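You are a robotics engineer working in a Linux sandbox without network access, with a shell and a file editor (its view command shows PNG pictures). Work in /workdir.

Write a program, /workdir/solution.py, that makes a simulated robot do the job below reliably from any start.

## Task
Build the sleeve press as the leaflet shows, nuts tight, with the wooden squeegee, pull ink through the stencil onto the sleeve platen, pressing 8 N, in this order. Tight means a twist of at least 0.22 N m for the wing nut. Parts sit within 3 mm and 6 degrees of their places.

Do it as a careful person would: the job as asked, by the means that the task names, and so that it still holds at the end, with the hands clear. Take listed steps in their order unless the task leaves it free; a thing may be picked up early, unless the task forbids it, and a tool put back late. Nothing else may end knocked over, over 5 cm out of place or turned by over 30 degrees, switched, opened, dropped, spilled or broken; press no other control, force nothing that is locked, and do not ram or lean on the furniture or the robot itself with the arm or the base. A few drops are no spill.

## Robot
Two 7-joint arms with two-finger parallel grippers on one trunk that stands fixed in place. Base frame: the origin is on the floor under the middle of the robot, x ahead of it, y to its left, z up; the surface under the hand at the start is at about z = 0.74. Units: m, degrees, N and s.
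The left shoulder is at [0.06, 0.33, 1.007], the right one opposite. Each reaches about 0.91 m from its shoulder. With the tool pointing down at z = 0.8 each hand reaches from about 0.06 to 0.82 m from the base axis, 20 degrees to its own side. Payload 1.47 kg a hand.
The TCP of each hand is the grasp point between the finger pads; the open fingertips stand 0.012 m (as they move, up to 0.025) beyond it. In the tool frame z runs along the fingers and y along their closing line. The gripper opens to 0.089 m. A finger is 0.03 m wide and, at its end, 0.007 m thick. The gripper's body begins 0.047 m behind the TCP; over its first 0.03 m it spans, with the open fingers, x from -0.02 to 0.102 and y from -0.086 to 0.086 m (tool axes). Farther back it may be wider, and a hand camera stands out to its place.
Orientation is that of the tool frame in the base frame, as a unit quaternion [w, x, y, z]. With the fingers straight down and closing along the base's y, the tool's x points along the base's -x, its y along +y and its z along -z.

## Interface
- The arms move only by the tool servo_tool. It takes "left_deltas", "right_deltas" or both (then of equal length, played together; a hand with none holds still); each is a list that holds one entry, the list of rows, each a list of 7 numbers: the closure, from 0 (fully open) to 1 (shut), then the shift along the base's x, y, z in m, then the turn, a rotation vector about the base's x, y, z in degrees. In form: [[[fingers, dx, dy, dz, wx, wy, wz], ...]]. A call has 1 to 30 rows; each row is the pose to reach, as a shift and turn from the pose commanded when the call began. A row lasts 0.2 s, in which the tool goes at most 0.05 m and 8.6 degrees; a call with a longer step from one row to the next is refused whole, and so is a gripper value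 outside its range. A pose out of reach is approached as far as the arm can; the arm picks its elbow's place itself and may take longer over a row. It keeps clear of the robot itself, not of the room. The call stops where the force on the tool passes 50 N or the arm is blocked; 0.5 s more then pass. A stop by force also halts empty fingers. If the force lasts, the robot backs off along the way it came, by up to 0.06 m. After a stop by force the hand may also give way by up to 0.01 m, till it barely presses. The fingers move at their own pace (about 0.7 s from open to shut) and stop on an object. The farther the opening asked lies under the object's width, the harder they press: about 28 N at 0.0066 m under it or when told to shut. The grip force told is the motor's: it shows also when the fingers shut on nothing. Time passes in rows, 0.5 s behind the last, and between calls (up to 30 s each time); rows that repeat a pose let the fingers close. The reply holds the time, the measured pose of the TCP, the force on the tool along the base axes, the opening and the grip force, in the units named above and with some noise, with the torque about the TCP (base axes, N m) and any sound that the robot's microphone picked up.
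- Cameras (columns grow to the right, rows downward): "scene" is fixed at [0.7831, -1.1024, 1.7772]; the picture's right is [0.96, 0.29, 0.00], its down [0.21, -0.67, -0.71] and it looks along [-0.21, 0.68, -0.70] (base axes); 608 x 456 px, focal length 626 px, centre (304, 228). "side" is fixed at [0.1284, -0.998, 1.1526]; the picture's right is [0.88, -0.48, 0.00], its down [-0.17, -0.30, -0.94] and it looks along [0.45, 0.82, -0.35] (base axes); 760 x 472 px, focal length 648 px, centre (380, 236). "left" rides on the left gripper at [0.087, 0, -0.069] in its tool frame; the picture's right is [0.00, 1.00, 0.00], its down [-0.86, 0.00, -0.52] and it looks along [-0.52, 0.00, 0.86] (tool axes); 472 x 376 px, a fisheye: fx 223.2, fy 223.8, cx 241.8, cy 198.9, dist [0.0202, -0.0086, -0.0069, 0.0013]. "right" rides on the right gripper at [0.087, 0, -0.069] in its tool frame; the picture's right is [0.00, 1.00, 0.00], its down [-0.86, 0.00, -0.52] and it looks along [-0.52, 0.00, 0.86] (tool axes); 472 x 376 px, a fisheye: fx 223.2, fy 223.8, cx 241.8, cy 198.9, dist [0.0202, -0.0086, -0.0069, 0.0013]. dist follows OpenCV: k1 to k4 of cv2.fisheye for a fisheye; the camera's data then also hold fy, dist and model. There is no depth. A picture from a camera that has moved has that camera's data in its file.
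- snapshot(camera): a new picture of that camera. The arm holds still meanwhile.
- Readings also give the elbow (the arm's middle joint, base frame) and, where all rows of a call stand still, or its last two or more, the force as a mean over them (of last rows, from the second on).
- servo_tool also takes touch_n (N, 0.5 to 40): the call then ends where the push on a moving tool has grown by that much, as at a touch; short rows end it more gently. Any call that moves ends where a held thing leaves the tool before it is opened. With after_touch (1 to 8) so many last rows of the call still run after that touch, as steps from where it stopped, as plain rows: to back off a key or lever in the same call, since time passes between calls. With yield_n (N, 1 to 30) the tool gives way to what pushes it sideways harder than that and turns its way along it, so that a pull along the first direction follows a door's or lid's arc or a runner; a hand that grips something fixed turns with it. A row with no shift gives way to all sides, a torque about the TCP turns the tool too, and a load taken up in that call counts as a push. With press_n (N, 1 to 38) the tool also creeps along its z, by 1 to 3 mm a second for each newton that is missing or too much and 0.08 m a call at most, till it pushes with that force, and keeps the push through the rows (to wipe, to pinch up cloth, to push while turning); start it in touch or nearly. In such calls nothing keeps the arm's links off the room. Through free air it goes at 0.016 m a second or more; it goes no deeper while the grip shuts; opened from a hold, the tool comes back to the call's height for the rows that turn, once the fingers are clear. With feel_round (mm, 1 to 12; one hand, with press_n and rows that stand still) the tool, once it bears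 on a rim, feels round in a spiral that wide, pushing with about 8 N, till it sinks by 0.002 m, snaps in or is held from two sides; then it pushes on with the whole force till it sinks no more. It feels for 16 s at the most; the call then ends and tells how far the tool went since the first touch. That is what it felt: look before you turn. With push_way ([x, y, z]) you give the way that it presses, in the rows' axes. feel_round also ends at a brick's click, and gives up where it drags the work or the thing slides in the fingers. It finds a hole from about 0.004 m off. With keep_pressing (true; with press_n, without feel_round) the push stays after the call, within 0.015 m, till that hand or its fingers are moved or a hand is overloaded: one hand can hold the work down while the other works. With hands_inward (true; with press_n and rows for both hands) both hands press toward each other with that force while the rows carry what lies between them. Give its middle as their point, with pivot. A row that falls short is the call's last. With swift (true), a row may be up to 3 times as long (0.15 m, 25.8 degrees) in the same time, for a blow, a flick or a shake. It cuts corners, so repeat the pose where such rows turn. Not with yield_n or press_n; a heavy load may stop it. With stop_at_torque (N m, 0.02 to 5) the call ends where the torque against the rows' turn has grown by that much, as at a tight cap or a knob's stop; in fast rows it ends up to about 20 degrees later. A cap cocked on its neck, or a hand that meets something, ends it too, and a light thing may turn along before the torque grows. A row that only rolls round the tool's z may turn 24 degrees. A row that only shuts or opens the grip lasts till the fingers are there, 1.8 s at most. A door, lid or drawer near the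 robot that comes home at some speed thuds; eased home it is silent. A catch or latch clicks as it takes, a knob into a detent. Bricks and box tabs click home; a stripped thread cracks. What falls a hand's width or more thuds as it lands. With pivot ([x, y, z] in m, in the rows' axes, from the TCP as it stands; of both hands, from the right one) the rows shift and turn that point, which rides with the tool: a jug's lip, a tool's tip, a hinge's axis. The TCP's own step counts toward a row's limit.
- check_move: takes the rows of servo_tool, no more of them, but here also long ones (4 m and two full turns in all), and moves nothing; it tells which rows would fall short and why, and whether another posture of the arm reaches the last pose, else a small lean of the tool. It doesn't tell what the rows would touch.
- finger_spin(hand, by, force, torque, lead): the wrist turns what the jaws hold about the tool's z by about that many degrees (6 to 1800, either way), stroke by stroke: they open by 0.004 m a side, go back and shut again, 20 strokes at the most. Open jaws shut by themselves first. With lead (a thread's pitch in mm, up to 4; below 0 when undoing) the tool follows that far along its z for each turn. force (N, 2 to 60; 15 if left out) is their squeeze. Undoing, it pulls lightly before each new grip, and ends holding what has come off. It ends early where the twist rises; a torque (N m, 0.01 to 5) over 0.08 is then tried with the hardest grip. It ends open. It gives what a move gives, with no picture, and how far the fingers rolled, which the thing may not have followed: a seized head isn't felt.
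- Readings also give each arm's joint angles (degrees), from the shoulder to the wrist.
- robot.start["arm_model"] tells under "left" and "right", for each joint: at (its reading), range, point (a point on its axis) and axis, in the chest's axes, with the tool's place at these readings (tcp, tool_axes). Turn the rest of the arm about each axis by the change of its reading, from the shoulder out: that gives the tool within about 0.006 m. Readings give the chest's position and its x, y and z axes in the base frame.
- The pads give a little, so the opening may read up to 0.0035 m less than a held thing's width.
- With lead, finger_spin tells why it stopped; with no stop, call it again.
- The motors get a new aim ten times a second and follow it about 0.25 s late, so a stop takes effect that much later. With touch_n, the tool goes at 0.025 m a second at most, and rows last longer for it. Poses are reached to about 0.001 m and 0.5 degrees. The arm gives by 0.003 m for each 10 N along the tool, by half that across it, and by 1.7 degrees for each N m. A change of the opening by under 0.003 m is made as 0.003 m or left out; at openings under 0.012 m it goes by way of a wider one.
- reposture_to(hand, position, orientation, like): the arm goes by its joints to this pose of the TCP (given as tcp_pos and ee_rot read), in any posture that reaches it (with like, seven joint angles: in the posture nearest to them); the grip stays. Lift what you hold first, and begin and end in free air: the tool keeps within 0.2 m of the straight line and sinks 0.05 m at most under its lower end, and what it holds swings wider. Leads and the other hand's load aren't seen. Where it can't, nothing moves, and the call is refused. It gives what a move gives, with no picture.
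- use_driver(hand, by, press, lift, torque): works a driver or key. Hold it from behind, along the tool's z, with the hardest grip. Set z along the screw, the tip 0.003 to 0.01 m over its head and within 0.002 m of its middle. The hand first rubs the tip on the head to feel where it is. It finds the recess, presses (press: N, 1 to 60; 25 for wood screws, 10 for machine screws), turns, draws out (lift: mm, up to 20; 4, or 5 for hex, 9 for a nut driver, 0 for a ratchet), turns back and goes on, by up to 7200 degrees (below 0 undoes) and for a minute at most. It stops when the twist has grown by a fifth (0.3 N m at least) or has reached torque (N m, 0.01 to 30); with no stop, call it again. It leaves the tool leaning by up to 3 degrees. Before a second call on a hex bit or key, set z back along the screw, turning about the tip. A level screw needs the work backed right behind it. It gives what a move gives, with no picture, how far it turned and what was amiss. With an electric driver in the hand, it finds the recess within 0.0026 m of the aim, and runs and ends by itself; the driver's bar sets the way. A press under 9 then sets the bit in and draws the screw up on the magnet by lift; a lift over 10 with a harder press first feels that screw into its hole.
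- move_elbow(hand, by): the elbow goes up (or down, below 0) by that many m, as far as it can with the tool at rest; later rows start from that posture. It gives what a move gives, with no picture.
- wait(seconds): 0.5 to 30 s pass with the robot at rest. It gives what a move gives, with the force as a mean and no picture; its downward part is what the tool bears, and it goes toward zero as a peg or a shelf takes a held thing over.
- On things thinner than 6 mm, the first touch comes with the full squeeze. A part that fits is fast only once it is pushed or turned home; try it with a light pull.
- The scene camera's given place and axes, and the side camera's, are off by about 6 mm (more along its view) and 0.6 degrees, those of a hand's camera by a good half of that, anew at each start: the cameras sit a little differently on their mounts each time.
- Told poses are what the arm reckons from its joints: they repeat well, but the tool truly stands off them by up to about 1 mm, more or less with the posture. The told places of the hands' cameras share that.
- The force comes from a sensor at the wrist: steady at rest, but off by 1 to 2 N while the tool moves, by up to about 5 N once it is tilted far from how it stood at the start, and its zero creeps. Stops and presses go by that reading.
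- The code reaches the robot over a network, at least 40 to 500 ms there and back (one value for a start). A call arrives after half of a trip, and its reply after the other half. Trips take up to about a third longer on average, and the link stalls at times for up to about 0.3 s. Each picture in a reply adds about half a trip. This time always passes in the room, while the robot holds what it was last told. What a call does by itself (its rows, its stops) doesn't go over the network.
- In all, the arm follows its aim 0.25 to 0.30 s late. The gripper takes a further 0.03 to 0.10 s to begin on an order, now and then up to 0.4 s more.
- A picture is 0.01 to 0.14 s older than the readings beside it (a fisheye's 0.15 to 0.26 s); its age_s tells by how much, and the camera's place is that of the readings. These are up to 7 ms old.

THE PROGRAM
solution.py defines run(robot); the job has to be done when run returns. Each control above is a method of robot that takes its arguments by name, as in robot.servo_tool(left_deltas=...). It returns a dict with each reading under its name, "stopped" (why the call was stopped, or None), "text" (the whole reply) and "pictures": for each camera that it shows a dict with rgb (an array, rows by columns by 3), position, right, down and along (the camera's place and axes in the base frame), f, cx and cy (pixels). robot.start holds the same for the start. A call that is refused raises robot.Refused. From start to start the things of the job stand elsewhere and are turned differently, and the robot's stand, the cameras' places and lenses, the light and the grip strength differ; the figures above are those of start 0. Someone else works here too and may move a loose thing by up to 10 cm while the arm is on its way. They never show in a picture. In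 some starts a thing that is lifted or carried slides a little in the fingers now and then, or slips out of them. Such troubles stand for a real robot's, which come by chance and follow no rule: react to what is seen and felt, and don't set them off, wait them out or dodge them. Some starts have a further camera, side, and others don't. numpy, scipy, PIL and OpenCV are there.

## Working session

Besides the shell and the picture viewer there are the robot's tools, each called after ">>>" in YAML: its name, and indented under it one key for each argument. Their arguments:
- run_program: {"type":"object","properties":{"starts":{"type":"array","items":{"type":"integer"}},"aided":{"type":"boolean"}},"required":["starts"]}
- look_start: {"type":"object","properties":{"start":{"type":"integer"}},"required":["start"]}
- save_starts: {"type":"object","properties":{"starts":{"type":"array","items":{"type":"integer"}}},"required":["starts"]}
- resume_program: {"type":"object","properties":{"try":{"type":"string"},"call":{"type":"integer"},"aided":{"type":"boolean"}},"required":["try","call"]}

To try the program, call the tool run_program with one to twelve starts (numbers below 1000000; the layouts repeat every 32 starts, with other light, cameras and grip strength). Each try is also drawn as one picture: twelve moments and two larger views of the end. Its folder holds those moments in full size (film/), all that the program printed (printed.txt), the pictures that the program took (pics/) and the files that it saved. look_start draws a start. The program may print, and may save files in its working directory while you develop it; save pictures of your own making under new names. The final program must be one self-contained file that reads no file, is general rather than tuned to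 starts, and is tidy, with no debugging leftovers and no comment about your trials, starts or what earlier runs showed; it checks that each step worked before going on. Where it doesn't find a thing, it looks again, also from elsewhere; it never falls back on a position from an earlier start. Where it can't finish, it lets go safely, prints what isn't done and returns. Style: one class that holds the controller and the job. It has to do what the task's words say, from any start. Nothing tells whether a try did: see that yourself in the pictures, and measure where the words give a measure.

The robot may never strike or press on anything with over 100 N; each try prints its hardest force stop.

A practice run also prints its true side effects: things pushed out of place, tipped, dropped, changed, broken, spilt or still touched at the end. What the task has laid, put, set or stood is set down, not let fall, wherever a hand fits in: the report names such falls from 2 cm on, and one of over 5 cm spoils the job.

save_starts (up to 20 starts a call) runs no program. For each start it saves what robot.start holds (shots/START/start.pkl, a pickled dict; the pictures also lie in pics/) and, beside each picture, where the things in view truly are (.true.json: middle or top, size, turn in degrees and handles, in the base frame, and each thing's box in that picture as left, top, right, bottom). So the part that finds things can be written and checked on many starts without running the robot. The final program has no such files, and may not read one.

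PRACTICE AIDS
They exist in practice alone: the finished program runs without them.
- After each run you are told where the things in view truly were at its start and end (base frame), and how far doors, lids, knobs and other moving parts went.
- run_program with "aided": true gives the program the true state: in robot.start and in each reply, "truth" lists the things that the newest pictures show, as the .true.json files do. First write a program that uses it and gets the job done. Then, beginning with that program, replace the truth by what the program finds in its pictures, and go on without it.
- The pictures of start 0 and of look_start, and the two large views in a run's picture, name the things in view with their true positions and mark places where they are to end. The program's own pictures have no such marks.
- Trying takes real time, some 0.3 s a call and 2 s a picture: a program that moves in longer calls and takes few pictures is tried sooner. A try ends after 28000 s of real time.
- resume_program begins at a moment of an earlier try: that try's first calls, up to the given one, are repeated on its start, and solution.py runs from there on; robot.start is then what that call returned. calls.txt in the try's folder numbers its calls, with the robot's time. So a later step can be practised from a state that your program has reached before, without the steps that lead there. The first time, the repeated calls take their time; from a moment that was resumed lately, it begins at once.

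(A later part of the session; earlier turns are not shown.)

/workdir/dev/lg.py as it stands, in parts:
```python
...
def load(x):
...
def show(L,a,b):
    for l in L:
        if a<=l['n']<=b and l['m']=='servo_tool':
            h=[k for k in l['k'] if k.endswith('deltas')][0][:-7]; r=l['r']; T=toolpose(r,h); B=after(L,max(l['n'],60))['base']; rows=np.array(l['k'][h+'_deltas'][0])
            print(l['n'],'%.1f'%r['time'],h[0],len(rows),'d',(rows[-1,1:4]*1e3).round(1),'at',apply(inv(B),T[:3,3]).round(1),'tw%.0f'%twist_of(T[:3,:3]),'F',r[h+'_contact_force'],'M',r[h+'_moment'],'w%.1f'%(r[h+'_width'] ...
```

>>> run_program:
  starts: [0,2,13,19,20,27]
  aided: true

```text
start 0: the program ran to its end; ended at 1451 s after 792 calls; force stops 0; side effects: none; picture: runs/025_start0/film.png
truly, at the start (base frame, m): rail spacer middle [0.388, -0.295, 0.761], turned 10.0 degrees; rail washer middle [0.581, -0.455, 0.762], turned -90.0 degrees; rail spacer middle [0.38, -0.399, 0.761], turned -22.0 degrees; rail washer middle [0.581, -0.511, 0.762], turned -90.0 degrees; register rail middle [0.745, -0.399, 0.759], turned -22.0 degrees; platen riser middle [0.521, -0.387, 0.761], turned -90.0 degrees; sleeve platen middle [0.521, -0.298, 0.758], turned -90.0 degrees; sleeve screen middle [0.565, 0.265, 0.769], turned -90.0 degrees; wing nut middle [0.529, -0.522, 0.76], turned -140.0 degrees; screen pad middle [0.355, -0.048, 0.767], turned 102.0 degrees; wing nut middle [0.387, -0.482, 0.76], turned 144.0 degrees; screen pad middle [0.372, 0.152, 0.767], turned -39.0 degrees; register fork middle [0.381, 0.296, 0.76], turned -54.0 degrees; wooden squeegee middle [0.477, 0.139, 0.789], turned 23.0 degrees; press base middle [0.521, -0.09, 0.783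], turned -90.0 degrees; press board middle [0.521, -0.09, 0.755], turned -90.0 degrees
truly, at the end (base frame, m): rail spacer middle [0.627, -0.195, 0.779], turned 2.0 degrees; rail washer middle [0.626, -0.194, 0.801], turned -91.0 degrees; rail spacer middle [0.626, 0.015, 0.779], turned -24.0 degrees; rail washer middle [0.627, 0.016, 0.801], turned -90.0 degrees; register rail middle [0.627, -0.089, 0.798], turned 90.0 degrees; platen riser middle [0.521, -0.387, 0.761], turned -90.0 degrees; sleeve platen middle [0.524, -0.299, 0.758], turned -90.0 degrees; sleeve screen middle [0.565, 0.265, 0.769], turned -90.0 degrees; wing nut middle [0.626, -0.194, 0.813], turned 165.0 degrees; screen pad middle [0.357, -0.045, 0.767], turned 65.0 degrees; wing nut middle [0.626, 0.016, 0.813], turned 156.0 degrees; screen pad middle [0.373, 0.153, 0.767], turned 41.0 degrees; register fork middle [0.381, 0.296, 0.76], turned -54.0 degrees; wooden squeegee middle [0.477, 0.139, 0.789], turned 23.0 degrees
spacer: it does not go down
rail: it does not go down
rail: it does not go down
rail: something is in the way
rail: it does not go down
rail: the grip missed
nut: stopped in row 15 (right hand): the held thing left the tool; the commanded pose is now the measured one
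nut: something is in the way
nut: stopped in row 4 (right hand): the held thing left the tool; the commanded pose is now the measured one
nut: it is not where it was
nut: it is not where it was
nut: it is not to be seen
nut: it is not to be seen
Gave up: the nut does not get into its place. Not done: fitting the nut, fitting the fork, fitting the riser, fitting the platen, fitting the pad, fitting the screen, printing.
t=1451 calls=792 pics=146 cpu=65 mem=269

start 2: the program ran to its end; ended at 1698 s after 1020 calls; force stops 0; side effects: none; picture: runs/025_start2/film.png
truly, at the start (base frame, m): rail spacer middle [0.412, -0.309, 0.761], turned 129.0 degrees; rail washer middle [0.481, -0.305, 0.762], turned -90.0 degrees; rail spacer middle [0.348, -0.376, 0.761], turned -163.0 degrees; rail washer middle [0.481, -0.361, 0.762], turned -90.0 degrees; register rail middle [0.546, -0.245, 0.762], turned -90.0 degrees; platen riser middle [0.421, -0.237, 0.761], turned -90.0 degrees; sleeve platen middle [0.429, -0.162, 0.758], turned 82.0 degrees; sleeve screen middle [0.465, 0.415, 0.769], turned -90.0 degrees; wing nut middle [0.407, -0.366, 0.76], turned -42.0 degrees; screen pad middle [0.232, 0.448, 0.755], turned 174.0 degrees; wing nut middle [0.26, -0.16, 0.76], turned -127.0 degrees; screen pad middle [0.3, 0.576, 0.755], turned -99.0 degrees; register fork middle [0.298, 0.371, 0.76], turned -170.0 degrees; wooden squeegee middle [0.331, 0.253, 0.789], turned 46.0 degrees; press base middle [0.421, 0.06, 0.783], turned -90.0 degrees; press board middle [0.421, 0.06, 0.755], turned -90.0 degrees
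truly, at the end (base frame, m): rail spacer middle [0.525, -0.045, 0.779], turned 119.0 degrees; rail washer middle [0.525, -0.046, 0.801], turned -90.0 degrees; rail spacer middle [0.525, 0.165, 0.779], turned -164.0 degrees; rail washer middle [0.526, 0.164, 0.802], turned -91.0 degrees; register rail middle [0.526, 0.06, 0.798], turned 90.0 degrees; platen riser middle [0.421, -0.237, 0.761], turned -90.0 degrees; sleeve platen middle [0.429, -0.162, 0.758], turned 82.0 degrees; sleeve screen middle [0.465, 0.415, 0.769], turned -90.0 degrees; wing nut middle [0.525, 0.164, 0.813], turned -123.0 degrees; screen pad middle [0.232, 0.448, 0.755], turned 174.0 degrees; wing nut middle [0.524, -0.046, 0.813], turned 164.0 degrees; screen pad middle [0.3, 0.576, 0.755], turned -99.0 degrees; register fork middle [0.298, 0.372, 0.76], turned -170.0 degrees; wooden squeegee middle [0.331, 0.253, 0.789], turned 46.0 degrees; red t-shirt middle [0.46, -0.637, 0.766], its own corners (two of the hem, then the upper outer ends) [[0.452, -0.655, 0.741], [0.511, -0.621, 0.741], [0.547, -0.599, 0.745], [0.387, -0.703, 0.741]], the middle of its top edge [0.575, -0.637, 0.741], 24% lying open
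spacer: it does not go down
spacer: it does not go down
spacer: it does not go down
spacer: it does not go down
spacer: it does not go down
spacer: it does not go down
spacer: it does not go down
spacer: it does not go down
spacer: it does not go down
rail: it does not go down
nut: it does not go on
nut: stopped in row 4 (right hand): the held thing left the tool; the commanded pose is now the measured one
nut: it is not where it was
nut: it is not where it was
nut: it is not where it was
nut: it is not where it was
nut: it is not where it was
Gave up: the nut does not get into its place. Not done: fitting the nut, fitting the fork, fitting the riser, fitting the platen, fitting the pad, fitting the screen, printing.
t=1698 calls=1020 pics=184 cpu=79 mem=270

start 13: the program ran to its end; ended at 1394 s after 728 calls; force stops 0; side effects: none; picture: runs/025_start13/film.png
truly, at the start (base frame, m): rail spacer middle [0.41, -0.036, 0.761], turned 5.0 degrees; rail washer middle [0.631, -0.255, 0.762], turned -90.0 degrees; rail spacer middle [0.761, -0.278, 0.749], turned 104.0 degrees; rail washer middle [0.631, -0.311, 0.762], turned -90.0 degrees; register rail middle [0.696, -0.195, 0.762], turned -90.0 degrees; platen riser middle [0.571, -0.187, 0.761], turned -90.0 degrees; sleeve platen middle [0.571, -0.098, 0.758], turned -90.0 degrees; sleeve screen middle [0.615, 0.465, 0.769], turned -90.0 degrees; wing nut middle [0.525, -0.234, 0.76], turned -18.0 degrees; screen pad middle [0.56, 0.317, 0.767], turned -147.0 degrees; wing nut middle [0.527, -0.298, 0.76], turned 59.0 degrees; screen pad middle [0.465, 0.32, 0.767], turned -23.0 degrees; register fork middle [0.385, 0.544, 0.751], turned 87.0 degrees; wooden squeegee middle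 [0.611, 0.32, 0.789], turned -90.0 degrees; press base middle [0.571, 0.11, 0.783], turned -90.0 degrees; press board middle [0.571, 0.11, 0.755], turned -90.0 degrees
truly, at the end (base frame, m): rail washer middle [0.676, 0.005, 0.802], turned -90.0 degrees; rail spacer middle [0.675, 0.005, 0.779], turned -126.0 degrees; rail washer middle [0.676, 0.215, 0.801], turned -51.0 degrees; register rail middle [0.676, 0.111, 0.798], turned 90.0 degrees; platen riser middle [0.571, -0.187, 0.761], turned -90.0 degrees; sleeve platen middle [0.571, -0.098, 0.758], turned -90.0 degrees; sleeve screen middle [0.615, 0.465, 0.769], turned -90.0 degrees; wing nut middle [0.675, 0.215, 0.813], turned 74.0 degrees; screen pad middle [0.561, 0.314, 0.767], turned -71.0 degrees; wing nut middle [0.47, -0.176, 0.762], turned 153.0 degrees; screen pad middle [0.465, 0.321, 0.767], turned 50.0 degrees; register fork middle [0.385, 0.544, 0.751], turned 87.0 degrees; wooden squeegee middle [0.611, 0.32, 0.789], turned -90.0 degrees; red t-shirt middle [0.61, -0.587, 0.766], its own corners (two of the hem, then the upper outer ends) [[0.602, -0.605, 0.741], [0.661, -0.571, 0.741], [0.697, -0.549, 0.745], [0.537, -0.653, 0.741]], the middle of its top edge [0.725, -0.587, 0.741], 24% lying open
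spacer: it does not go down
rail: it does not go down
rail: it does not go down
rail: it does not go down
rail: it does not go down
rail: it does not go down
nut: stopped in row 4 (left hand): the held thing left the tool; the commanded pose is now the measured one
nut: it is not where it was
nut: something is in the way
nut: something is in the way
nut: something is in the way
Gave up: the nut does not get into its place. Not done: fitting the nut, fitting the fork, fitting the riser, fitting the platen, fitting the pad, fitting the screen, printing.
t=1393 calls=728 pics=132 cpu=36 mem=269

start 19: the program ran to its end; ended at 1077 s after 606 calls; force stops 0; side effects: none; picture: runs/025_start19/film.png
truly, at the start (base frame, m): rail spacer middle [0.538, -0.307, 0.761], turned -86.0 degrees; rail washer middle [0.681, -0.355, 0.762], turned -90.0 degrees; rail spacer middle [0.485, -0.356, 0.761], turned 146.0 degrees; rail washer middle [0.681, -0.411, 0.762], turned -90.0 degrees; register rail middle [0.845, -0.292, 0.759], turned 160.0 degrees; platen riser middle [0.621, -0.287, 0.761], turned -90.0 degrees; sleeve platen middle [0.5, -0.198, 0.758], turned 90.0 degrees; sleeve screen middle [0.665, 0.365, 0.769], turned -90.0 degrees; wing nut middle [0.451, -0.429, 0.75], turned 57.0 degrees; screen pad middle [0.509, 0.373, 0.767], turned -68.0 degrees; wing nut middle [0.579, -0.452, 0.749], turned -31.0 degrees; screen pad middle [0.455, 0.407, 0.767], turned 176.0 degrees; register fork middle [0.58, 0.217, 0.76], turned -73.0 degrees; wooden squeegee middle [0.661, 0.22, 0.789], turned -90.0 degrees; press base middle [0.621, 0.01, 0.783], turned -90.0 degrees; press board middle [0.621, 0.01, 0.755], turned -90.0 degrees
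truly, at the end (base frame, m): rail spacer middle [0.725, -0.094, 0.779], turned -110.0 degrees; rail washer middle [0.725, -0.094, 0.802], turned -106.0 degrees; rail spacer middle [0.725, 0.115, 0.779], turned 133.0 degrees; rail washer middle [0.725, 0.115, 0.801], turned 27.0 degrees; register rail middle [0.725, 0.01, 0.798], turned -90.0 degrees; platen riser middle [0.621, -0.287, 0.761], turned -90.0 degrees; sleeve platen middle [0.5, -0.198, 0.758], turned 90.0 degrees; sleeve screen middle [0.665, 0.365, 0.769], turned -90.0 degrees; wing nut middle [0.434, -0.439, 0.748], turned 50.0 degrees; screen pad middle [0.512, 0.373, 0.767], turned 5.0 degrees; wing nut middle [0.725, 0.115, 0.813], turned 135.0 degrees; screen pad middle [0.454, 0.404, 0.767], turned -105.0 degrees; register fork middle [0.58, 0.217, 0.76], turned -73.0 degrees; wooden squeegee middle [0.661, 0.22, 0.789], turned -90.0 degrees
spacer: it does not go down
spacer: something is in the way
rail: it does not go down
rail: it does not go down
rail: it does not go down
nut: it had to be pushed free first
nut: the grip missed
nut: stopped in row 4 (left hand): the held thing left the tool; the commanded pose is now the measured one
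nut: it is not where it was
nut: the grip missed
nut: it had to be pushed free first
Gave up: the nut does not get into its place. Not done: fitting the nut, fitting the fork, fitting the riser, fitting the platen, fitting the pad, fitting the screen, printing.
t=1077 calls=606 pics=110 cpu=35 mem=269

start 20: the program ran to its end; ended at 1176 s after 746 calls; force stops 0; side effects: none; picture: runs/025_start20/film.png
truly, at the start (base frame, m): rail spacer middle [0.524, -0.381, 0.761], turned 165.0 degrees; rail washer middle [0.531, -0.455, 0.762], turned -90.0 degrees; rail spacer middle [0.316, -0.41, 0.761], turned -78.0 degrees; rail washer middle [0.531, -0.511, 0.762], turned -90.0 degrees; register rail middle [0.596, -0.395, 0.762], turned -90.0 degrees; platen riser middle [0.385, -0.492, 0.761], turned 7.0 degrees; sleeve platen middle [0.471, -0.298, 0.758], turned -90.0 degrees; sleeve screen middle [0.515, 0.265, 0.769], turned -90.0 degrees; wing nut middle [0.387, -0.396, 0.76], turned -91.0 degrees; screen pad middle [0.342, 0.184, 0.767], turned -4.0 degrees; wing nut middle [0.313, -0.533, 0.76], turned 158.0 degrees; screen pad middle [0.399, 0.138, 0.767], turned 80.0 degrees; register fork middle [0.32, 0.338, 0.76], turned -66.0 degrees; wooden squeegee middle [0.511, 0.12, 0.789], turned -90.0 degrees; press base middle [0.471, -0.09, 0.783], turned -90.0 degrees; press board middle [0.471, -0.09, 0.755], turned -90.0 degrees
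truly, at the end (base frame, m): rail spacer middle [0.576, -0.195, 0.779], turned 160.0 degrees; rail washer middle [0.575, -0.195, 0.801], turned -90.0 degrees; rail spacer middle [0.576, 0.015, 0.779], turned -68.0 degrees; rail washer middle [0.575, 0.016, 0.801], turned -71.0 degrees; register rail middle [0.576, -0.089, 0.798], turned -90.0 degrees; platen riser middle [0.385, -0.492, 0.761], turned 7.0 degrees; sleeve platen middle [0.471, -0.298, 0.758], turned -90.0 degrees; sleeve screen middle [0.515, 0.265, 0.769], turned -90.0 degrees; wing nut middle [0.575, -0.195, 0.813], turned 166.0 degrees; screen pad middle [0.342, 0.181, 0.767], turned -94.0 degrees; wing nut middle [0.575, 0.015, 0.818], turned -81.0 degrees; screen pad middle [0.398, 0.138, 0.767], turned 171.0 degrees; register fork middle [0.32, 0.338, 0.76], turned -66.0 degrees; wooden squeegee middle [0.511, 0.12, 0.789], turned -90.0 degrees
spacer: it does not go down
spacer: stopped in row 13 (right hand): the held thing left the tool; the commanded pose is now the measured one
rail: it does not go down
rail: something is in the way
rail: it does not go down
nut: stopped in row 6 (right hand): the held thing left the tool; the commanded pose is now the measured one
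nut: stopped in row 1 (right hand): the held thing left the tool; the commanded pose is now the measured one
nut: it is not where it was
nut: it is not where it was
nut: it is not where it was
nut: it is not to be seen
nut: it is not where it was
Gave up: the nut does not get into its place. Not done: fitting the nut, fitting the fork, fitting the riser, fitting the platen, fitting the pad, fitting the screen, printing.
t=1176 calls=746 pics=153 cpu=60 mem=268

start 27: the program ran to its end; ended at 1152 s after 775 calls; force stops 0; side effects: none; picture: runs/025_start27/film.png
truly, at the start (base frame, m): rail spacer middle [0.273, -0.287, 0.761], turned -152.0 degrees; rail washer middle [0.481, -0.455, 0.762], turned -90.0 degrees; rail spacer middle [0.246, -0.357, 0.749], turned -90.0 degrees; rail washer middle [0.481, -0.511, 0.762], turned -90.0 degrees; register rail middle [0.64, -0.411, 0.759], turned 149.0 degrees; platen riser middle [0.414, -0.331, 0.761], turned 94.0 degrees; sleeve platen middle [0.267, -0.517, 0.758], turned 7.0 degrees; sleeve screen middle [0.465, 0.265, 0.769], turned -90.0 degrees; wing nut middle [0.424, -0.527, 0.76], turned 140.0 degrees; screen pad middle [0.312, 0.342, 0.767], turned -107.0 degrees; wing nut middle [0.472, -0.281, 0.76], turned 18.0 degrees; screen pad middle [0.28, 0.085, 0.767], turned 78.0 degrees; register fork middle [0.257, 0.222, 0.758], turned 165.0 degrees; wooden squeegee middle [0.384, 0.127, 0.789], turned 24.0 degrees; press base middle [0.421, -0.09, 0.783], turned -90.0 degrees; press board middle [0.421, -0.09, 0.755], turned -90.0 degrees
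truly, at the end (base frame, m): rail spacer middle [0.526, -0.194, 0.779], turned -174.0 degrees; rail washer middle [0.526, -0.194, 0.801], turned -73.0 degrees; rail spacer middle [0.525, 0.016, 0.779], turned -35.0 degrees; rail washer middle [0.526, 0.016, 0.802], turned -89.0 degrees; register rail middle [0.525, -0.089, 0.798], turned -90.0 degrees; platen riser middle [0.414, -0.331, 0.761], turned 94.0 degrees; sleeve platen middle [0.267, -0.517, 0.758], turned 7.0 degrees; sleeve screen middle [0.465, 0.265, 0.769], turned -90.0 degrees; wing nut middle [0.422, -0.473, 0.762], turned 180.0 degrees; screen pad middle [0.314, 0.341, 0.767], turned -25.0 degrees; wing nut middle [0.525, -0.194, 0.813], turned 159.0 degrees; screen pad middle [0.279, 0.085, 0.767], turned 170.0 degrees; register fork middle [0.254, 0.221, 0.757], turned 160.0 degrees; wooden squeegee middle [0.384, 0.127, 0.789], turned 24.0 degrees
spacer: stopped in row 6 (left hand): the held thing left the tool; the commanded pose is now the measured one
spacer: the grip missed
nut: stopped in row 4 (right hand): the held thing left the tool; the commanded pose is now the measured one
nut: it is not where it was
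nut: it does not go on
nut: it does not go on
nut: it does not go on
Gave up: the nut does not get into its place. Not done: fitting the nut, fitting the fork, fitting the riser, fitting the platen, fitting the pad, fitting the screen, printing.
t=1152 calls=775 pics=104 cpu=33 mem=269
```

```bash
cd /workdir; sed -n '2p;10p;20p;40p' /tmp/mon.txt
grep -A14 "insert" runs/025_start2/trace.txt | cut -c1-170 | sed -n 1,48p; cd dev; python - <<'E'
from lg import *
r,L=load('025_start2'); a=[l['n'] for l in L if l['m']=='after' and l['k']=='recover'][0]; show(L,a-12,a-3)
E
```

```text
01:34:11 Mem: 3984 758 2928 13 522 3226 load average: 0.05, 0.05, 0.01 26
01:42:11 Mem: 3984 1563 2329 13 317 2421 load average: 0.10, 0.24, 0.16 26
01:52:18 Mem: 3984 1507 2473 13 231 2477 load average: 0.17, 0.16, 0.15 26
02:12:19 Mem: 3984 924 3082 13 203 3060 load average: 0.00, 0.06, 0.08 14
 128.4 #70  insert <105.0 -105.0 28.5|0> 44 2.5
 132.7 #73   = descend <105.0 -105.0 75.5|0> 2 -> -0.3 F [-0.1  0.3  0.5] M0.00 w19.2 <104.4 -104.5 75.2|0>
 135.9 #75   = descend <105.4 -105.2 66.5|0> 9 -> -0.4 F [0.  0.2 0.4] M0.00 w19.2 <105.2 -104.8 66.1|0>
 137.3 #76   = descend <105.2 -104.8 26.0|0> 8 -> 32.5 F [0.  0.1 1. ] M0.01 w18.9 <105.6 -105.4 58.5|0>
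 138.3 #77   = descend <105.6 -105.4 26.0|0> 8 -> 32.5 F [0.1 0.1 0.7] M0.00 w18.9 <105.7 -105.2 58.5|0>
 138.3 #77  !! insert it does not go down
 138.3 #77  recover
 150.1 #81   = descend <-8.5 -369.7 7.8|0> 9 -> 2.6 F [0.1 0.2 0.7] M-0.01 w18.9 <-8.2 -369.8 10.4|0>
 151.3 #82   = grip 29 -> None F [-0.2  0.1  0.4] M-0.01 w28.9 <-8.2 -369.8 10.4|0>
 153.1 #83  find spacer
 153.1 #83   inspect spacer<-8.2 -369.9 -18.1|0> t0
 158.4 #89    locate spacer ['<-9.1 -370.1 -18.0|0> 0.90+0.95']
 158.4 #89   = inspect spacer<-9.1 -370.1 -18.0|0> t0 -> None F [0.  0.1 0.3] M0.00 w88.4 cpu0.4
 158.4 #89  = find -> spacer<-9.1 -370.1 -18.0|0> t0 F [0.  0.1 0.3] M0.00 w88.4 cpu0.4
 158.4 #89  plan spacer<-9.1 -370.1 -18.0|0> t0 [24] 1
 158.4 #90  = plan -> plan(grasp(right w20 l0 g0) fit><105.0 -105.0 28.5|0> c0.0) F [0.  0.1 0.3] M0.00 w88.4 cpu0.9
 158.4 #90  pick spacer<-9.1 -370.1 -18.0|0> t0 grasp(right w20 l0 g0)
 164.9 #94   refine pick moved [ 0.2 -0.1  1.2] turn [ 0. -0.  1.] sup 0.93 vs rail spacer [ 0.3 -0.2  0.9] t0
 171.6 #97   = descend <-8.9 -370.2 10.5|0> -> 0.6 F [0.  0.2 0.5] M-0.01 w29.2 <-8.7 -370.2 11.1|0>
 172.8 #98   = grip 10 -> None F [-0.1  0.1  0.3] M0.00 w19.2 <-8.8 -370.2 11.1|0>
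--
 178.6 #103  insert <105.0 -105.0 28.5|0> 44 2.5
 182.2 #106   = descend <105.0 -105.0 75.5|0> 2 -> 0.0 F [0.2 0.1 0.4] M0.00 w19.2 <105.2 -105.3 75.5|0>
 185.6 #108   = descend <105.2 -105.3 66.5|0> 9 -> -0.5 F [0.2 0.1 0.2] M-0.01 w19.2 <105.1 -105.2 66.0|0>
 186.9 #109   = descend <105.1 -105.2 26.0|0> 8 -> 33.0 F [-0.2 -0.3  0.7] M0.00 w19.2 <104.7 -104.1 59.0|0>
 187.9 #110   = descend <104.7 -104.1 26.0|0> 8 -> 33.0 F [-0.3 -0.1  0.6] M-0.01 w19.2 <104.7 -104.1 59.0|0>
 187.9 #110  !! insert it does not go down
 187.9 #110  recover
 198.2 #114   = descend <-8.1 -370.4 8.1|0> 9 -> 2.7 F [0.1 0.1 0.7] M0.00 w19.2 <-7.2 -370.3 10.8|0>
 199.4 #115   = grip 29 -> None F [0.  0.1 0.3] M0.00 w29.2 <-7.2 -370.3 10.8|0>
 201.2 #116  find spacer
 201.2 #116   inspect spacer<-7.4 -370.3 -17.7|0> t0
 207.6 #122    locate spacer ['<-7.2 -370.2 -18.0|0> 0.90+0.94']
 207.6 #122   = inspect spacer<-7.2 -370.2 -18.0|0> t0 -> None F [0.  0.2 0.3] M-0.01 w88.8 cpu0.5
 207.6 #122  = find -> spacer<-7.2 -370.2 -18.0|0> t0 F [0.  0.2 0.3] M-0.01 w88.8 cpu0.5
 207.6 #122  plan spacer<-7.2 -370.2 -18.0|0> t0 [24] 2
 207.6 #123  = plan -> plan(grasp(right w20 l0 g0) fit><105.0 -105.0 28.5|0> c0.0) F [0.  0.2 0.3] M-0.01 w88.8 cpu0.9
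 207.6 #123  pick spacer<-7.2 -370.2 -18.0|0> t0 grasp(right w20 l0 g0)
 212.3 #127   refine pick moved [ 0.2 -0.2  1.5] turn [0.  0.  1.2] sup 0.92 vs rail spacer [ 0.6 -0.3  1.2] t0
 219.1 #130   = descend <-7.0 -370.4 10.5|0> -> 0.3 F [0.  0.3 0.3] M0.00 w28.9 <-6.7 -370.0 10.8|0>
 220.3 #131   = grip 10 -> None F [0.2 0.4 0.3] M0.00 w19.2 <-6.9 -370.7 10.9|0>
--
 226.2 #136  insert <105.0 -105.0 28.5|0> 44 2.5
 229.7 #139   = descend <105.0 -105.0 75.5|0> 2 -> 0.6 F [ 0.1 -0.1  0.3] M-0.01 w19.2 <104.9 -104.6 76.1|0>
 232.4 #141   = descend <105.1 -104.4 66.5|0> 9 -> 5.4 F [ 0.1 -0.2  0.1] M-0.01 w19.2 <105.2 -105.0 71.9|0>
 234.2 #142   = descend <105.2 -105.0 66.5|0> 9 -> -0.4 F [0.  0.1 0.1] M0.00 w19.2 <105.0 -105.0 66.1|0>
 235.5 #143   = descend <105.0 -105.0 26.0|0> 8 -> 32.7 F [ 0.3 -0.1  0.5] M0.00 w19.2 <104.9 -104.9 58.7|0>
 236.6 #144   = descend <104.9 -104.9 26.0|0> 8 -> 32.7 F [-0.1 -0.1  0.7] M0.00 w19.2 <104.9 -104.9 58.7|0>
54 87.4 l 15 d [ -0.4  -0.5 -14.6] at [-19.5  75.   24.5] tw-45 F [0.0, 0.5, 0.4] M [-0.03, 0.02, 0.0] w0.0 q7 21 stopped in row 7 (left hand): the force on th []
55 89.0 l 5 d [ 0.   0.  70.5] at [-19.1  75.9  95.1] tw-45 F [0.3, 0.4, -0.3] M [-0.04, 0.02, 0.0] w0.0 q7 13  []
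57 102.8 l 10 d [-129.4 -308.2    2.4] at [-149.4 -232.8   98. ] tw-1 F [0.3, 0.4, -0.5] M [-0.06, 0.03, 0.0] w88.8 q7 83  []
59 104.5 l 4 d [ 1.3 70.7 -0.5] at [-148.2 -161.6   97.3] tw-1 F [0.1, 0.1, -0.2] M [-0.01, 0.01, 0.0] w88.8 q7 84  []
61 106.1 l 1 d [  0.6 -34.7   0.2] at [-147.5 -196.9   97.4] tw1 F [0.0, 0.2, -0.2] M [-0.03, -0.01, 0.0] w28.8 q7 86  []
62 110.0 l 2 d [ -0.1   0.6 -80.9] at [-147.5 -196.4   16.4] tw0 F [0.2, 0.2, 0.1] M [-0.02, 0.02, 0.0] w28.8 q7 87  []
63 111.8 l 6 d [-0.1  0.1 -5.9] at [-147.6 -196.6   10.3] tw0 F [0.1, 0.1, -0.2] M [-0.02, 0.01, 0.0] w28.8 q7 87  []
```

```bash
cd /workdir; for s in 0 2 13 19 20 27; do echo "== $s"; awk '/ insert /&&!/!!/{h=$0; n=0} /descend/{last=$0} /!! insert/{print h; print last; print $0}' runs/025_start$s/trace.txt | cut -c1-150 | awk 'NR%3==1{a=$1" "$4" "$5" "$6" "$7} NR%3==2{b=$0; sub(/.*descend/,"",b)} NR%3==0{print a, b, $NF}' | grep -v " 44 " | head -7; done
```

```text
== 0
272.0 <105.0 -20.0 44.7|0> 26  <103.6 -20.1 42.2|0> 8 -> 14.8 F [-0.4 -0.3  0.1] M-0.01 w38.1 <103.5 -20.1 57.0|0> down
344.8 <105.0 -20.0 44.7|0> 26  <104.1 -20.2 42.2|1> 8 -> 7.0 F [-0.3 -0.2 -0.2] M0.01 w38.1 <104.0 -20.2 49.2|1> down
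421.5 <105.0 -20.0 44.7|0> 26  <105.0 -20.0 73.7|0> 2 -> 1.3 F [-1.7 -0.3 -1. ] M0.17 w38.1 <105.3 -20.0 75.0|0> way
475.1 <105.0 -40.0 44.7|0> 26  <104.7 -40.0 42.2|0> 8 -> 25.6 F [-0.7 -0.6 -0.6] M-0.03 w38.1 <104.6 -40.1 67.8|0> down
1032.2 <105.0 105.0 77.2|0> 4  <105.0 105.0 84.2|0> 2 -> 1.0 F [-0.4 -0.4  0.3] M0.03 w3.5 <104.7 105.1 85.2|0> way
== 2
663.0 <105.0 -0.0 44.7|0> 26  <104.5 -0.5 42.2|0> 8 -> 6.3 F [-0.4  0.1  0.4] M-0.01 w38.1 <104.6 -0.5 48.5|0> down
877.3 <105.0 -105.0 76.3|0> 4  <106.9 -108.2 74.3|0> 9 -> 6.4 F [-0.2  0.1  0.2] M0.00 w3.7 <106.9 -108.2 80.7|0> on
== 13
340.2 <105.0 -3.1 47.9|28> 26  <105.0 -3.0 45.4|28> 8 -> 14.3 F [-0.8 -0.1  0.5] M-0.08 w38.0 <105.2 -3.0 59.7|28> down
401.8 <105.0 -3.1 47.9|28> 26  <105.0 -3.5 45.4|28> 8 -> 14.0 F [0.4 0.7 0.2] M-0.02 w38.0 <105.0 -3.6 59.4|28> down
469.9 <105.0 -3.1 47.9|28> 26  <105.3 -2.8 45.4|28> 8 -> 14.2 F [-0.8 -0.5  1.6] M0.03 w38.0 <105.3 -2.9 59.6|28> down
545.8 <105.0 -3.1 47.9|28> 26  <105.1 -2.7 45.4|28> 8 -> 21.2 F [0.1 0.7 0.1] M-0.01 w38.0 <104.8 -2.8 66.6|28> down
617.7 <105.0 -3.1 47.9|28> 26  <104.6 -3.5 45.4|28> 8 -> 8.1 F [-0.1  0.2  0.1] M-0.02 w38.0 <104.9 -3.5 53.5|28> down
1247.7 <105.0 97.0 76.3|0> 4  <105.0 97.0 83.3|0> 2 -> 2.2 F [-0.4  0.1 -0.1] M0.02 w3.6 <105.0 97.1 85.5|0> way
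1309.2 <105.0 105.0 76.3|0> 4  <105.0 105.0 83.3|0> 2 -> 1.5 F [0.2 0.8 2.8] M0.02 w3.6 <105.3 104.5 84.8|0> way
== 19
327.8 <105.0 -30.2 44.2|28> 26  <105.1 -29.9 41.7|28> 8 -> 14.7 F [-0.1 -0.3  0.3] M-0.01 w38.1 <105.2 -30.0 56.4|28> down
386.2 <105.0 -30.2 44.2|28> 26  <106.8 -31.0 41.7|28> 8 -> 22.4 F [-1.2 -0.2 -0.3] M-0.12 w38.4 <107.0 -31.0 64.1|28> down
453.1 <105.0 -10.2 44.2|28> 26  <105.3 -10.2 41.7|28> 8 -> 15.7 F [-0.7 -0.3  0.3] M-0.04 w38.1 <105.4 -10.3 57.4|28> down
== 20
277.1 <105.0 0.0 44.7|0> 26  <104.9 -0.5 42.2|0> 8 -> 14.1 F [-0.3 -0.3  0.9] M-0.04 w37.8 <104.8 -0.5 56.3|0> down
330.9 <105.0 0.0 44.7|0> 26  <105.0 -0.0 73.7|0> 2 -> 1.7 F [ 0.3  0.  -0.5] M0.00 w37.8 <105.1 -0.5 75.4|0> way
376.4 <105.0 -8.0 44.7|0> 26  <104.8 -7.9 42.2|0> 8 -> 8.9 F [0.  0.1 0.5] M0.00 w37.8 <104.8 -7.8 51.1|0> down
== 27
768.0 <105.0 -105.0 76.3|0> 4  <105.8 -105.5 74.3|0> 9 -> 8.3 F [ 1.4  1.1 -0.1] M-0.02 w3.6 <105.9 -105.5 82.6|0> on
899.7 <105.0 -105.0 76.3|0> 4  <106.3 -105.7 74.3|0> 9 -> 7.0 F [1.1 0.6 0.9] M-0.03 w3.6 <106.4 -105.7 81.3|0> on
1039.6 <97.0 -105.0 76.3|0> 4  <98.3 -105.7 74.3|0> 9 -> 9.1 F [0.  0.  0.8] M-0.01 w3.6 <98.3 -105.9 83.4|0> on
```

```bash
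cd /workdir; awk '/find nut/{f=1} f' runs/025_start0/trace.txt | grep -v "find nut\|= find\|  plan nut\|= sight_base\|= inspect" | cut -c1-165 | sed 's/ F \[/ [/; s/-> None//; s/  */ /g' | awk '/screw_down/&&!/!!/{s=1;k=0} s{k++; if(k>12 && !/find|!!|pick/ ) next; if(/find|pick|!!/) s=0} {print}' | head -120
```

```text
 666.4 #404 inspect nut<14.2 -439.5 -10.0|89> t91
 674.1 #410 locate nut ['<16.0 -437.7 -10.0|88> 0.86+0.59']
 674.1 #411 = plan -> plan(grasp(right w38 l0 g1) stage><-3.4 -409.8 14.7|69> c6.1) [-0.2 -0.1 -0.3] M0.00 w88.3 cpu0.3
 674.1 #411 pick nut<16.0 -437.7 -10.0|88> t88 grasp(right w38 l0 g1)
 682.2 #415 refine pick moved [ 0.5 -0.6 -0.2] turn [-0. -0. 0.8] sup 0.65 vs wing nut [ 1.2 -0.1 0. ] t90
 690.5 #418 = descend <0.1 -418.9 4.3|0> 9 -> 1.0 [-1.6 -0.1 2.2] M0.04 w47.3 <0.1 -418.6 5.3|0>
 693.5 #420 = grip 28 [-0.4 0.8 2.6] M0.03 w36.7 <0.2 -419.1 6.3|0>
 695.4 #421 set_down <-3.4 -409.8 14.7|69>
 706.0 #424 = descend <-3.4 -409.8 9.7|69> 10 -> 4.8 [0.4 1.2 0.4] M0.03 w36.7 <-3.3 -410.7 14.4|69>
 707.3 #425 = grip 47 [0.4 1.3 0. ] M0.03 w47.3 <-3.3 -410.6 14.4|69>
 709.2 #426 inspect nut<-0.9 -404.1 -15.6|20> t20
 718.1 #432 locate nut ['<-1.9 -404.1 -17.9|1> 0.64+0.75']
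 718.1 #433 = plan -> plan(grasp(right w3 l0 g0) fit><105.0 -105.0 76.3|0> c0.0) [-0.1 -0.1 -0.1] M0.01 w88.8 cpu0.2
 718.1 #433 pick nut<-1.9 -404.1 -17.9|1> t1 grasp(right w3 l0 g0)
 722.9 #437 refine pick moved [-0.8 0.2 -0.8] turn [ 0. -0. -0.9] sup 0.71 vs wing nut [ 0.4 0.6 -0.7] t0
 729.6 #440 = descend <-2.2 -404.0 18.4|1> -> 0.3 [-0.4 -0.2 -0.2] M0.01 w13.5 <-1.9 -404.0 18.6|1>
 730.9 #441 = grip -7 [-0.4 -0.2 -0.2] M0.01 w3.5 <-2.0 -404.0 18.5|1>
 737.1 #446 refine sight_base moved [-0.2 0.5 -0. ] turn [-0. -0. -0.] sup 0.85 vs press base [ 0.3 1. -0.1] t0
 737.1 #446 insert <105.0 -105.0 76.3|0> 4 1.5
 741.5 #449 = descend <105.0 -105.0 83.3|0> 2 -> 0.7 [-0.3 -0.2 -0.2] M0.02 w3.5 <105.4 -104.6 84.0|1>
 744.5 #451 = descend <105.1 -104.7 74.3|0> 9 -> 2.4 [-0.9 -1.2 0.5] M0.02 w3.5 <104.6 -106.0 76.7|0>
 746.1 #452 = descend <104.6 -106.0 74.3|0> 9 -> 2.4 [-0.2 -1.2 0.2] M0.02 w3.5 <104.6 -105.9 76.7|0>
 747.5 #453 = descend <104.6 -105.9 73.8|0> 8 -> 2.9 [ 0.1 -1.1 0.4] M0.02 w3.5 <104.6 -105.9 76.7|0>
 748.8 #454 = grip 14 [-0.4 -0.2 0. ] M0.01 w14.0 <104.1 -104.9 76.7|0>
 748.8 #454 screw_down nut<104.6 -105.9 40.4|0> t0
 750.1 #455 = grip 9 [-0.4 -0.2 -0.1] M0.01 w8.1 <104.2 -104.9 76.7|0>
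 752.8 #457 = descend <105.2 -105.9 72.9|0> 5 -> 1.2 [-0.4 -0.2 0.2] M0.02 w8.1 <105.3 -105.6 74.1|0>
 756.0 #459 = spin -99.5 20 -> False [-2.4 -1.3 -0.3] M0.06 w8.4 <104.5 -106.0 75.6|0>
 757.5 #460 = grip 47 [-0.2 -0.3 -0.2] M0.03 w47.3 <104.8 -105.9 75.6|0>
 760.6 #461 = spin 191 23 -> False [-0.3 -0.7 -0.1] M0.01 w47.3 <105.4 -107.1 76.0|0>
 762.1 #462 = grip 9 [-0.3 -0.3 -0.1] M0.02 w8.9 <105.6 -105.8 76.2|0>
 763.7 #463 = descend <105.6 -105.8 71.2|0> 5 -> 3.0 [ 0.1 -0.1 0.2] M0.02 w8.9 <105.0 -106.0 74.2|0>
 767.7 #465 = spin -191.4 20 -> False [-1.5 -0.4 0. ] M0.03 w8.9 <104.8 -106.2 75.8|0>
 769.0 #466 = grip 47 [-0.3 -0.2 -0.1] M0.01 w46.7 <105.3 -105.7 75.5|1>
 772.1 #467 = spin 191 23 -> False [-0.5 -0.6 -0.2] M0.02 w46.7 <105.3 -106.4 75.1|1>
 773.6 #468 = grip 9 [-0.2 -0.2 0. ] M0.01 w8.1 <105.5 -106.2 75.2|1>
 967.6 #556 pick nut<-138.1 -401.8 -10.0|89> t89 grasp(right w38 l0 g1)
 974.0 #560 refine pick moved [-0.4 -0.4 0.1] turn [-0. 0. 0.9] sup 0.69 vs wing nut [ 0. -0.2 0.2] t90
 982.6 #563 = descend <-123.4 -381.6 4.3|0> 9 -> 1.4 [-0.4 -0.4 0.9] M0.03 w47.3 <-123.0 -381.5 5.7|0>
 985.3 #565 = grip 28 [-0.2 -0.5 0.4] M0.03 w36.7 <-122.9 -381.6 6.7|0>
 988.0 #566 set_down <-56.5 -109.9 32.7|69>
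 991.7 #567 !! set_down stopped in row 15 (right hand): the held thing left the tool; the commanded pose is now the measured one
 991.7 #567 recover
 993.0 #568 = grip 47 [ 0.3 0.5 -0.1] M0.09 w47.3 <-62.4 -134.2 105.8|64>
 993.0 #568 inspect nut<-65.8 -130.7 75.3|26> t26
1002.9 #574 locate nut ['<-76.1 -169.7 -17.8|1> 0.67+0.67']
1002.9 #574 inspect nut<-76.1 -169.7 -17.8|1> t1
1009.7 #580 locate nut ['<-76.5 -170.0 -17.9|1> 0.73+0.65']
1009.7 #581 = plan -> plan(grasp(right w3 l0 g1) fit><105.0 105.0 77.2|0> c0.8) [-0.2 -0.6 0.4] M0.02 w88.8 cpu0.1
1009.7 #581 pick nut<-76.5 -170.0 -17.9|1> t1 grasp(right w3 l0 g1)
1015.6 #585 refine pick moved [0.3 0.8 1.5] turn [ 0. 0. -0.9] sup 0.63 vs wing nut [1.1 0.9 1.5] t0
1023.5 #588 = descend <-76.5 -168.6 16.3|1> 9 -> 2.6 [-0.1 -0.3 0.5] M0.03 w14.0 <-76.6 -168.9 18.9|1>
1025.7 #590 = grip -7 [-0.1 -0.5 0.4] M0.03 w3.5 <-76.7 -169.1 18.9|1>
1032.2 #595 refine sight_base moved [ 0.8 -0.7 0. ] turn [-0. -0. 0.1] sup 0.80 vs press base [ 0.1 0.3 -0.1] t0
1032.2 #595 insert <105.0 105.0 77.2|0> 4 1.5
1037.7 #598 = descend <105.0 105.0 84.2|0> 2 -> 1.0 [-0.4 -0.4 0.3] M0.03 w3.5 <104.7 105.1 85.2|0>
1037.7 #598 !! insert something is in the way
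1037.7 #598 recover
1048.5 #602 = descend <-77.8 -168.3 15.9|1> 9 -> 3.0 [-0.2 -0.5 0.7] M0.03 w3.5 <-78.2 -167.6 18.9|1>
1049.8 #603 = grip 14 [-0.4 -0.5 0.8] M0.02 w14.0 <-78.0 -168.5 19.0|1>
1051.7 #604 inspect nut<-77.8 -168.1 -18.3|1> t1
1058.4 #610 locate nut ['<-77.6 -168.2 -18.0|0> 0.73+0.66']
1058.4 #611 = plan -> plan(grasp(right w3 l0 g1) fit><97.0 105.0 77.4|0> c2.6) [-0.3 -0.2 0.5] M0.02 w88.8 cpu0.1
1058.4 #611 pick nut<-77.6 -168.2 -18.0|0> t0 grasp(right w3 l0 g1)
1064.0 #615 refine pick moved [-0.2 0.4 1. ] turn [ 0. -0. -0.2] sup 0.67 vs wing nut [0.7 1.3 0.9] t0
1072.6 #618 = descend <-82.2 -174.4 16.5|0> 9 -> 2.5 [-0.7 -0.3 1.5] M0.03 w14.3 <-82.3 -174.3 19.0|0>
1074.8 #620 = grip -7 [-0.4 -0.4 0.6] M0.02 w3.5 <-82.4 -174.3 19.0|0>
1081.4 #625 refine sight_base moved [-0.1 0.2 0. ] turn [-0. -0. 0.] sup 0.81 vs press base [ 0.1 0.4 -0.1] t0
1081.4 #625 insert <97.0 105.0 77.4|0> 4 1.5
1085.8 #628 = descend <97.0 105.0 84.4|0> 2 -> 0.2 [-0.3 -0.3 0.5] M0.03 w3.5 <96.9 105.2 84.6|0>
1088.9 #630 = descend <96.8 105.3 75.4|0> 9 -> 2.2 [ 0. -0.4 0.7] M0.01 w3.5 <96.8 104.7 77.6|0>
1090.5 #631 = descend <96.8 104.7 75.4|0> 9 -> 2.2 [ 0. -0.3 1. ] M0.02 w3.5 <96.8 104.7 77.6|0>
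1091.9 #632 = descend <96.8 104.7 74.9|0> 8 -> 2.7 [ 0.1 -0.2 0.9] M0.01 w3.5 <96.8 104.7 77.6|0>
1093.2 #633 = grip 14 [-0.4 -0.1 0.4] M0.03 w14.0 <96.8 104.6 77.7|0>
1093.2 #633 screw_down nut<105.0 104.6 40.2|0> t0
1094.5 #634 = grip 9 [-0.4 -0.3 0.4] M0.02 w8.1 <96.8 104.6 77.7|0>
1097.3 #636 = descend <105.2 105.5 72.1|0> 5 -> 2.3 [-0.4 -0.4 0.8] M0.03 w8.1 <105.0 105.3 74.4|0>
1100.6 #638 = spin -84.7 20 -> False [-2.6 0. 0.5] M0.05 w8.4 <103.9 105.8 76.0|0>
1102.1 #639 = grip 47 [-0.3 -0.1 0.5] M0.03 w47.3 <104.6 105.0 76.0|1>
1105.3 #640 = spin 191 23 -> False [-0.2 -0.1 0.4] M0.02 w47.3 <105.6 105.2 76.0|1>
1106.6 #641 = grip 9 [-0.3 -0.1 0.5] M0.02 w8.9 <105.5 105.4 75.7|1>
1108.3 #642 = descend <105.5 105.4 70.7|1> 5 -> 3.5 [-0.3 -0.2 1. ] M0.02 w8.9 <105.0 105.1 74.2|1>
1112.4 #644 = spin -191.1 20 -> False [-2.5 -1.4 0.2] M0.06 w9.2 <104.4 104.7 75.6|1>
1113.9 #645 = grip 47 [-0.3 -0.1 0.6] M0.02 w47.3 <104.7 104.8 75.6|1>
1117.1 #646 = spin 191 23 -> False [-0.2 -0.3 0.5] M0.02 w47.3 <105.2 104.9 75.5|1>
1118.6 #647 = grip 9 [ 0. -0.1 0.6] M0.02 w8.4 <105.0 105.5 75.4|1>
1300.6 #726 !! spin stopped in row 4 (right hand): the held thing left the tool; the commanded pose is now the measured one
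1300.6 #726 !! screw_down stopped in row 4 (right hand): the held thing left the tool; the commanded pose is now the measured one
1300.6 #726 recover
1302.3 #727 inspect nut<105.0 104.6 40.2|0> t0
1309.5 #733 locate nut []
1309.5 #733 !! inspect it is not where it was
1309.5 #733 !! find it is not where it was
1309.5 #733 recover
1309.5 #733 survey
1343.0 #750 take_stock [8]
1343.0 #750 locate screen ['<35.8 355.9 -3.0|0> 0.80+0.42']
1343.0 #750 locate platen ['<1.7 -208.6 -18.0|0> 0.95+0.87']
1343.0 #750 locate squeegee ['<-43.9 229.0 -18.0|0> 0.87+0.55']
1343.0 #750 locate riser ['<-0.3 -296.8 -18.0|0> 0.97+0.72']
1343.0 #750 locate pad ['<-134.4 226.1 -3.0|90> 0.91+0.85', '<-145.0 35.6 -3.0|90> 0.90+0.77']
1343.0 #750 locate fork ['<-136.9 388.2 -19.0|19> 0.93+0.70']
1343.0 #750 locate nut ['<180.8 -164.3 -10.0|88> 0.54+0.48', '<144.1 309.5 -8.0|88> 0.07+0.68', '<149.7 419.3 -17.9|1> 0.26+0.43']
1343.0 #750 inspect nut<180.8 -164.3 -10.0|88> t88
1364.3 #757 locate nut []
1364.3 #757 !! inspect it is not where it was
1364.3 #757 !! find it is not where it was
1364.3 #757 recover
1364.3 #757 survey
1395.6 #774 take_stock [8]
1395.6 #774 locate screen ['<35.2 354.5 -9.9|0> 0.80+0.53']
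1395.6 #774 locate platen ['<1.8 -208.8 -18.0|0> 0.95+0.89']
1395.6 #774 locate squeegee ['<-43.9 228.5 -18.0|0> 0.88+0.63']
1395.6 #774 locate riser ['<-0.4 -296.9 -18.0|0> 0.97+0.75']
1395.6 #774 locate pad ['<-134.3 225.8 -3.0|90> 0.90+0.86', '<-145.2 35.6 -3.0|90> 0.89+0.69']
1395.6 #774 locate fork ['<-137.5 387.0 -18.0|0> 0.89+0.71']
1395.6 #774 locate nut ['<146.5 60.3 -18.2|61> 0.18+0.55', '<156.5 314.4 -6.0|59> 0.10+0.55', '<156.3 334.9 -18.1|59> 0.11+0.31']
1395.6 #774 !! find it is not to be seen
1395.6 #774 recover
1395.6 #774 survey
```

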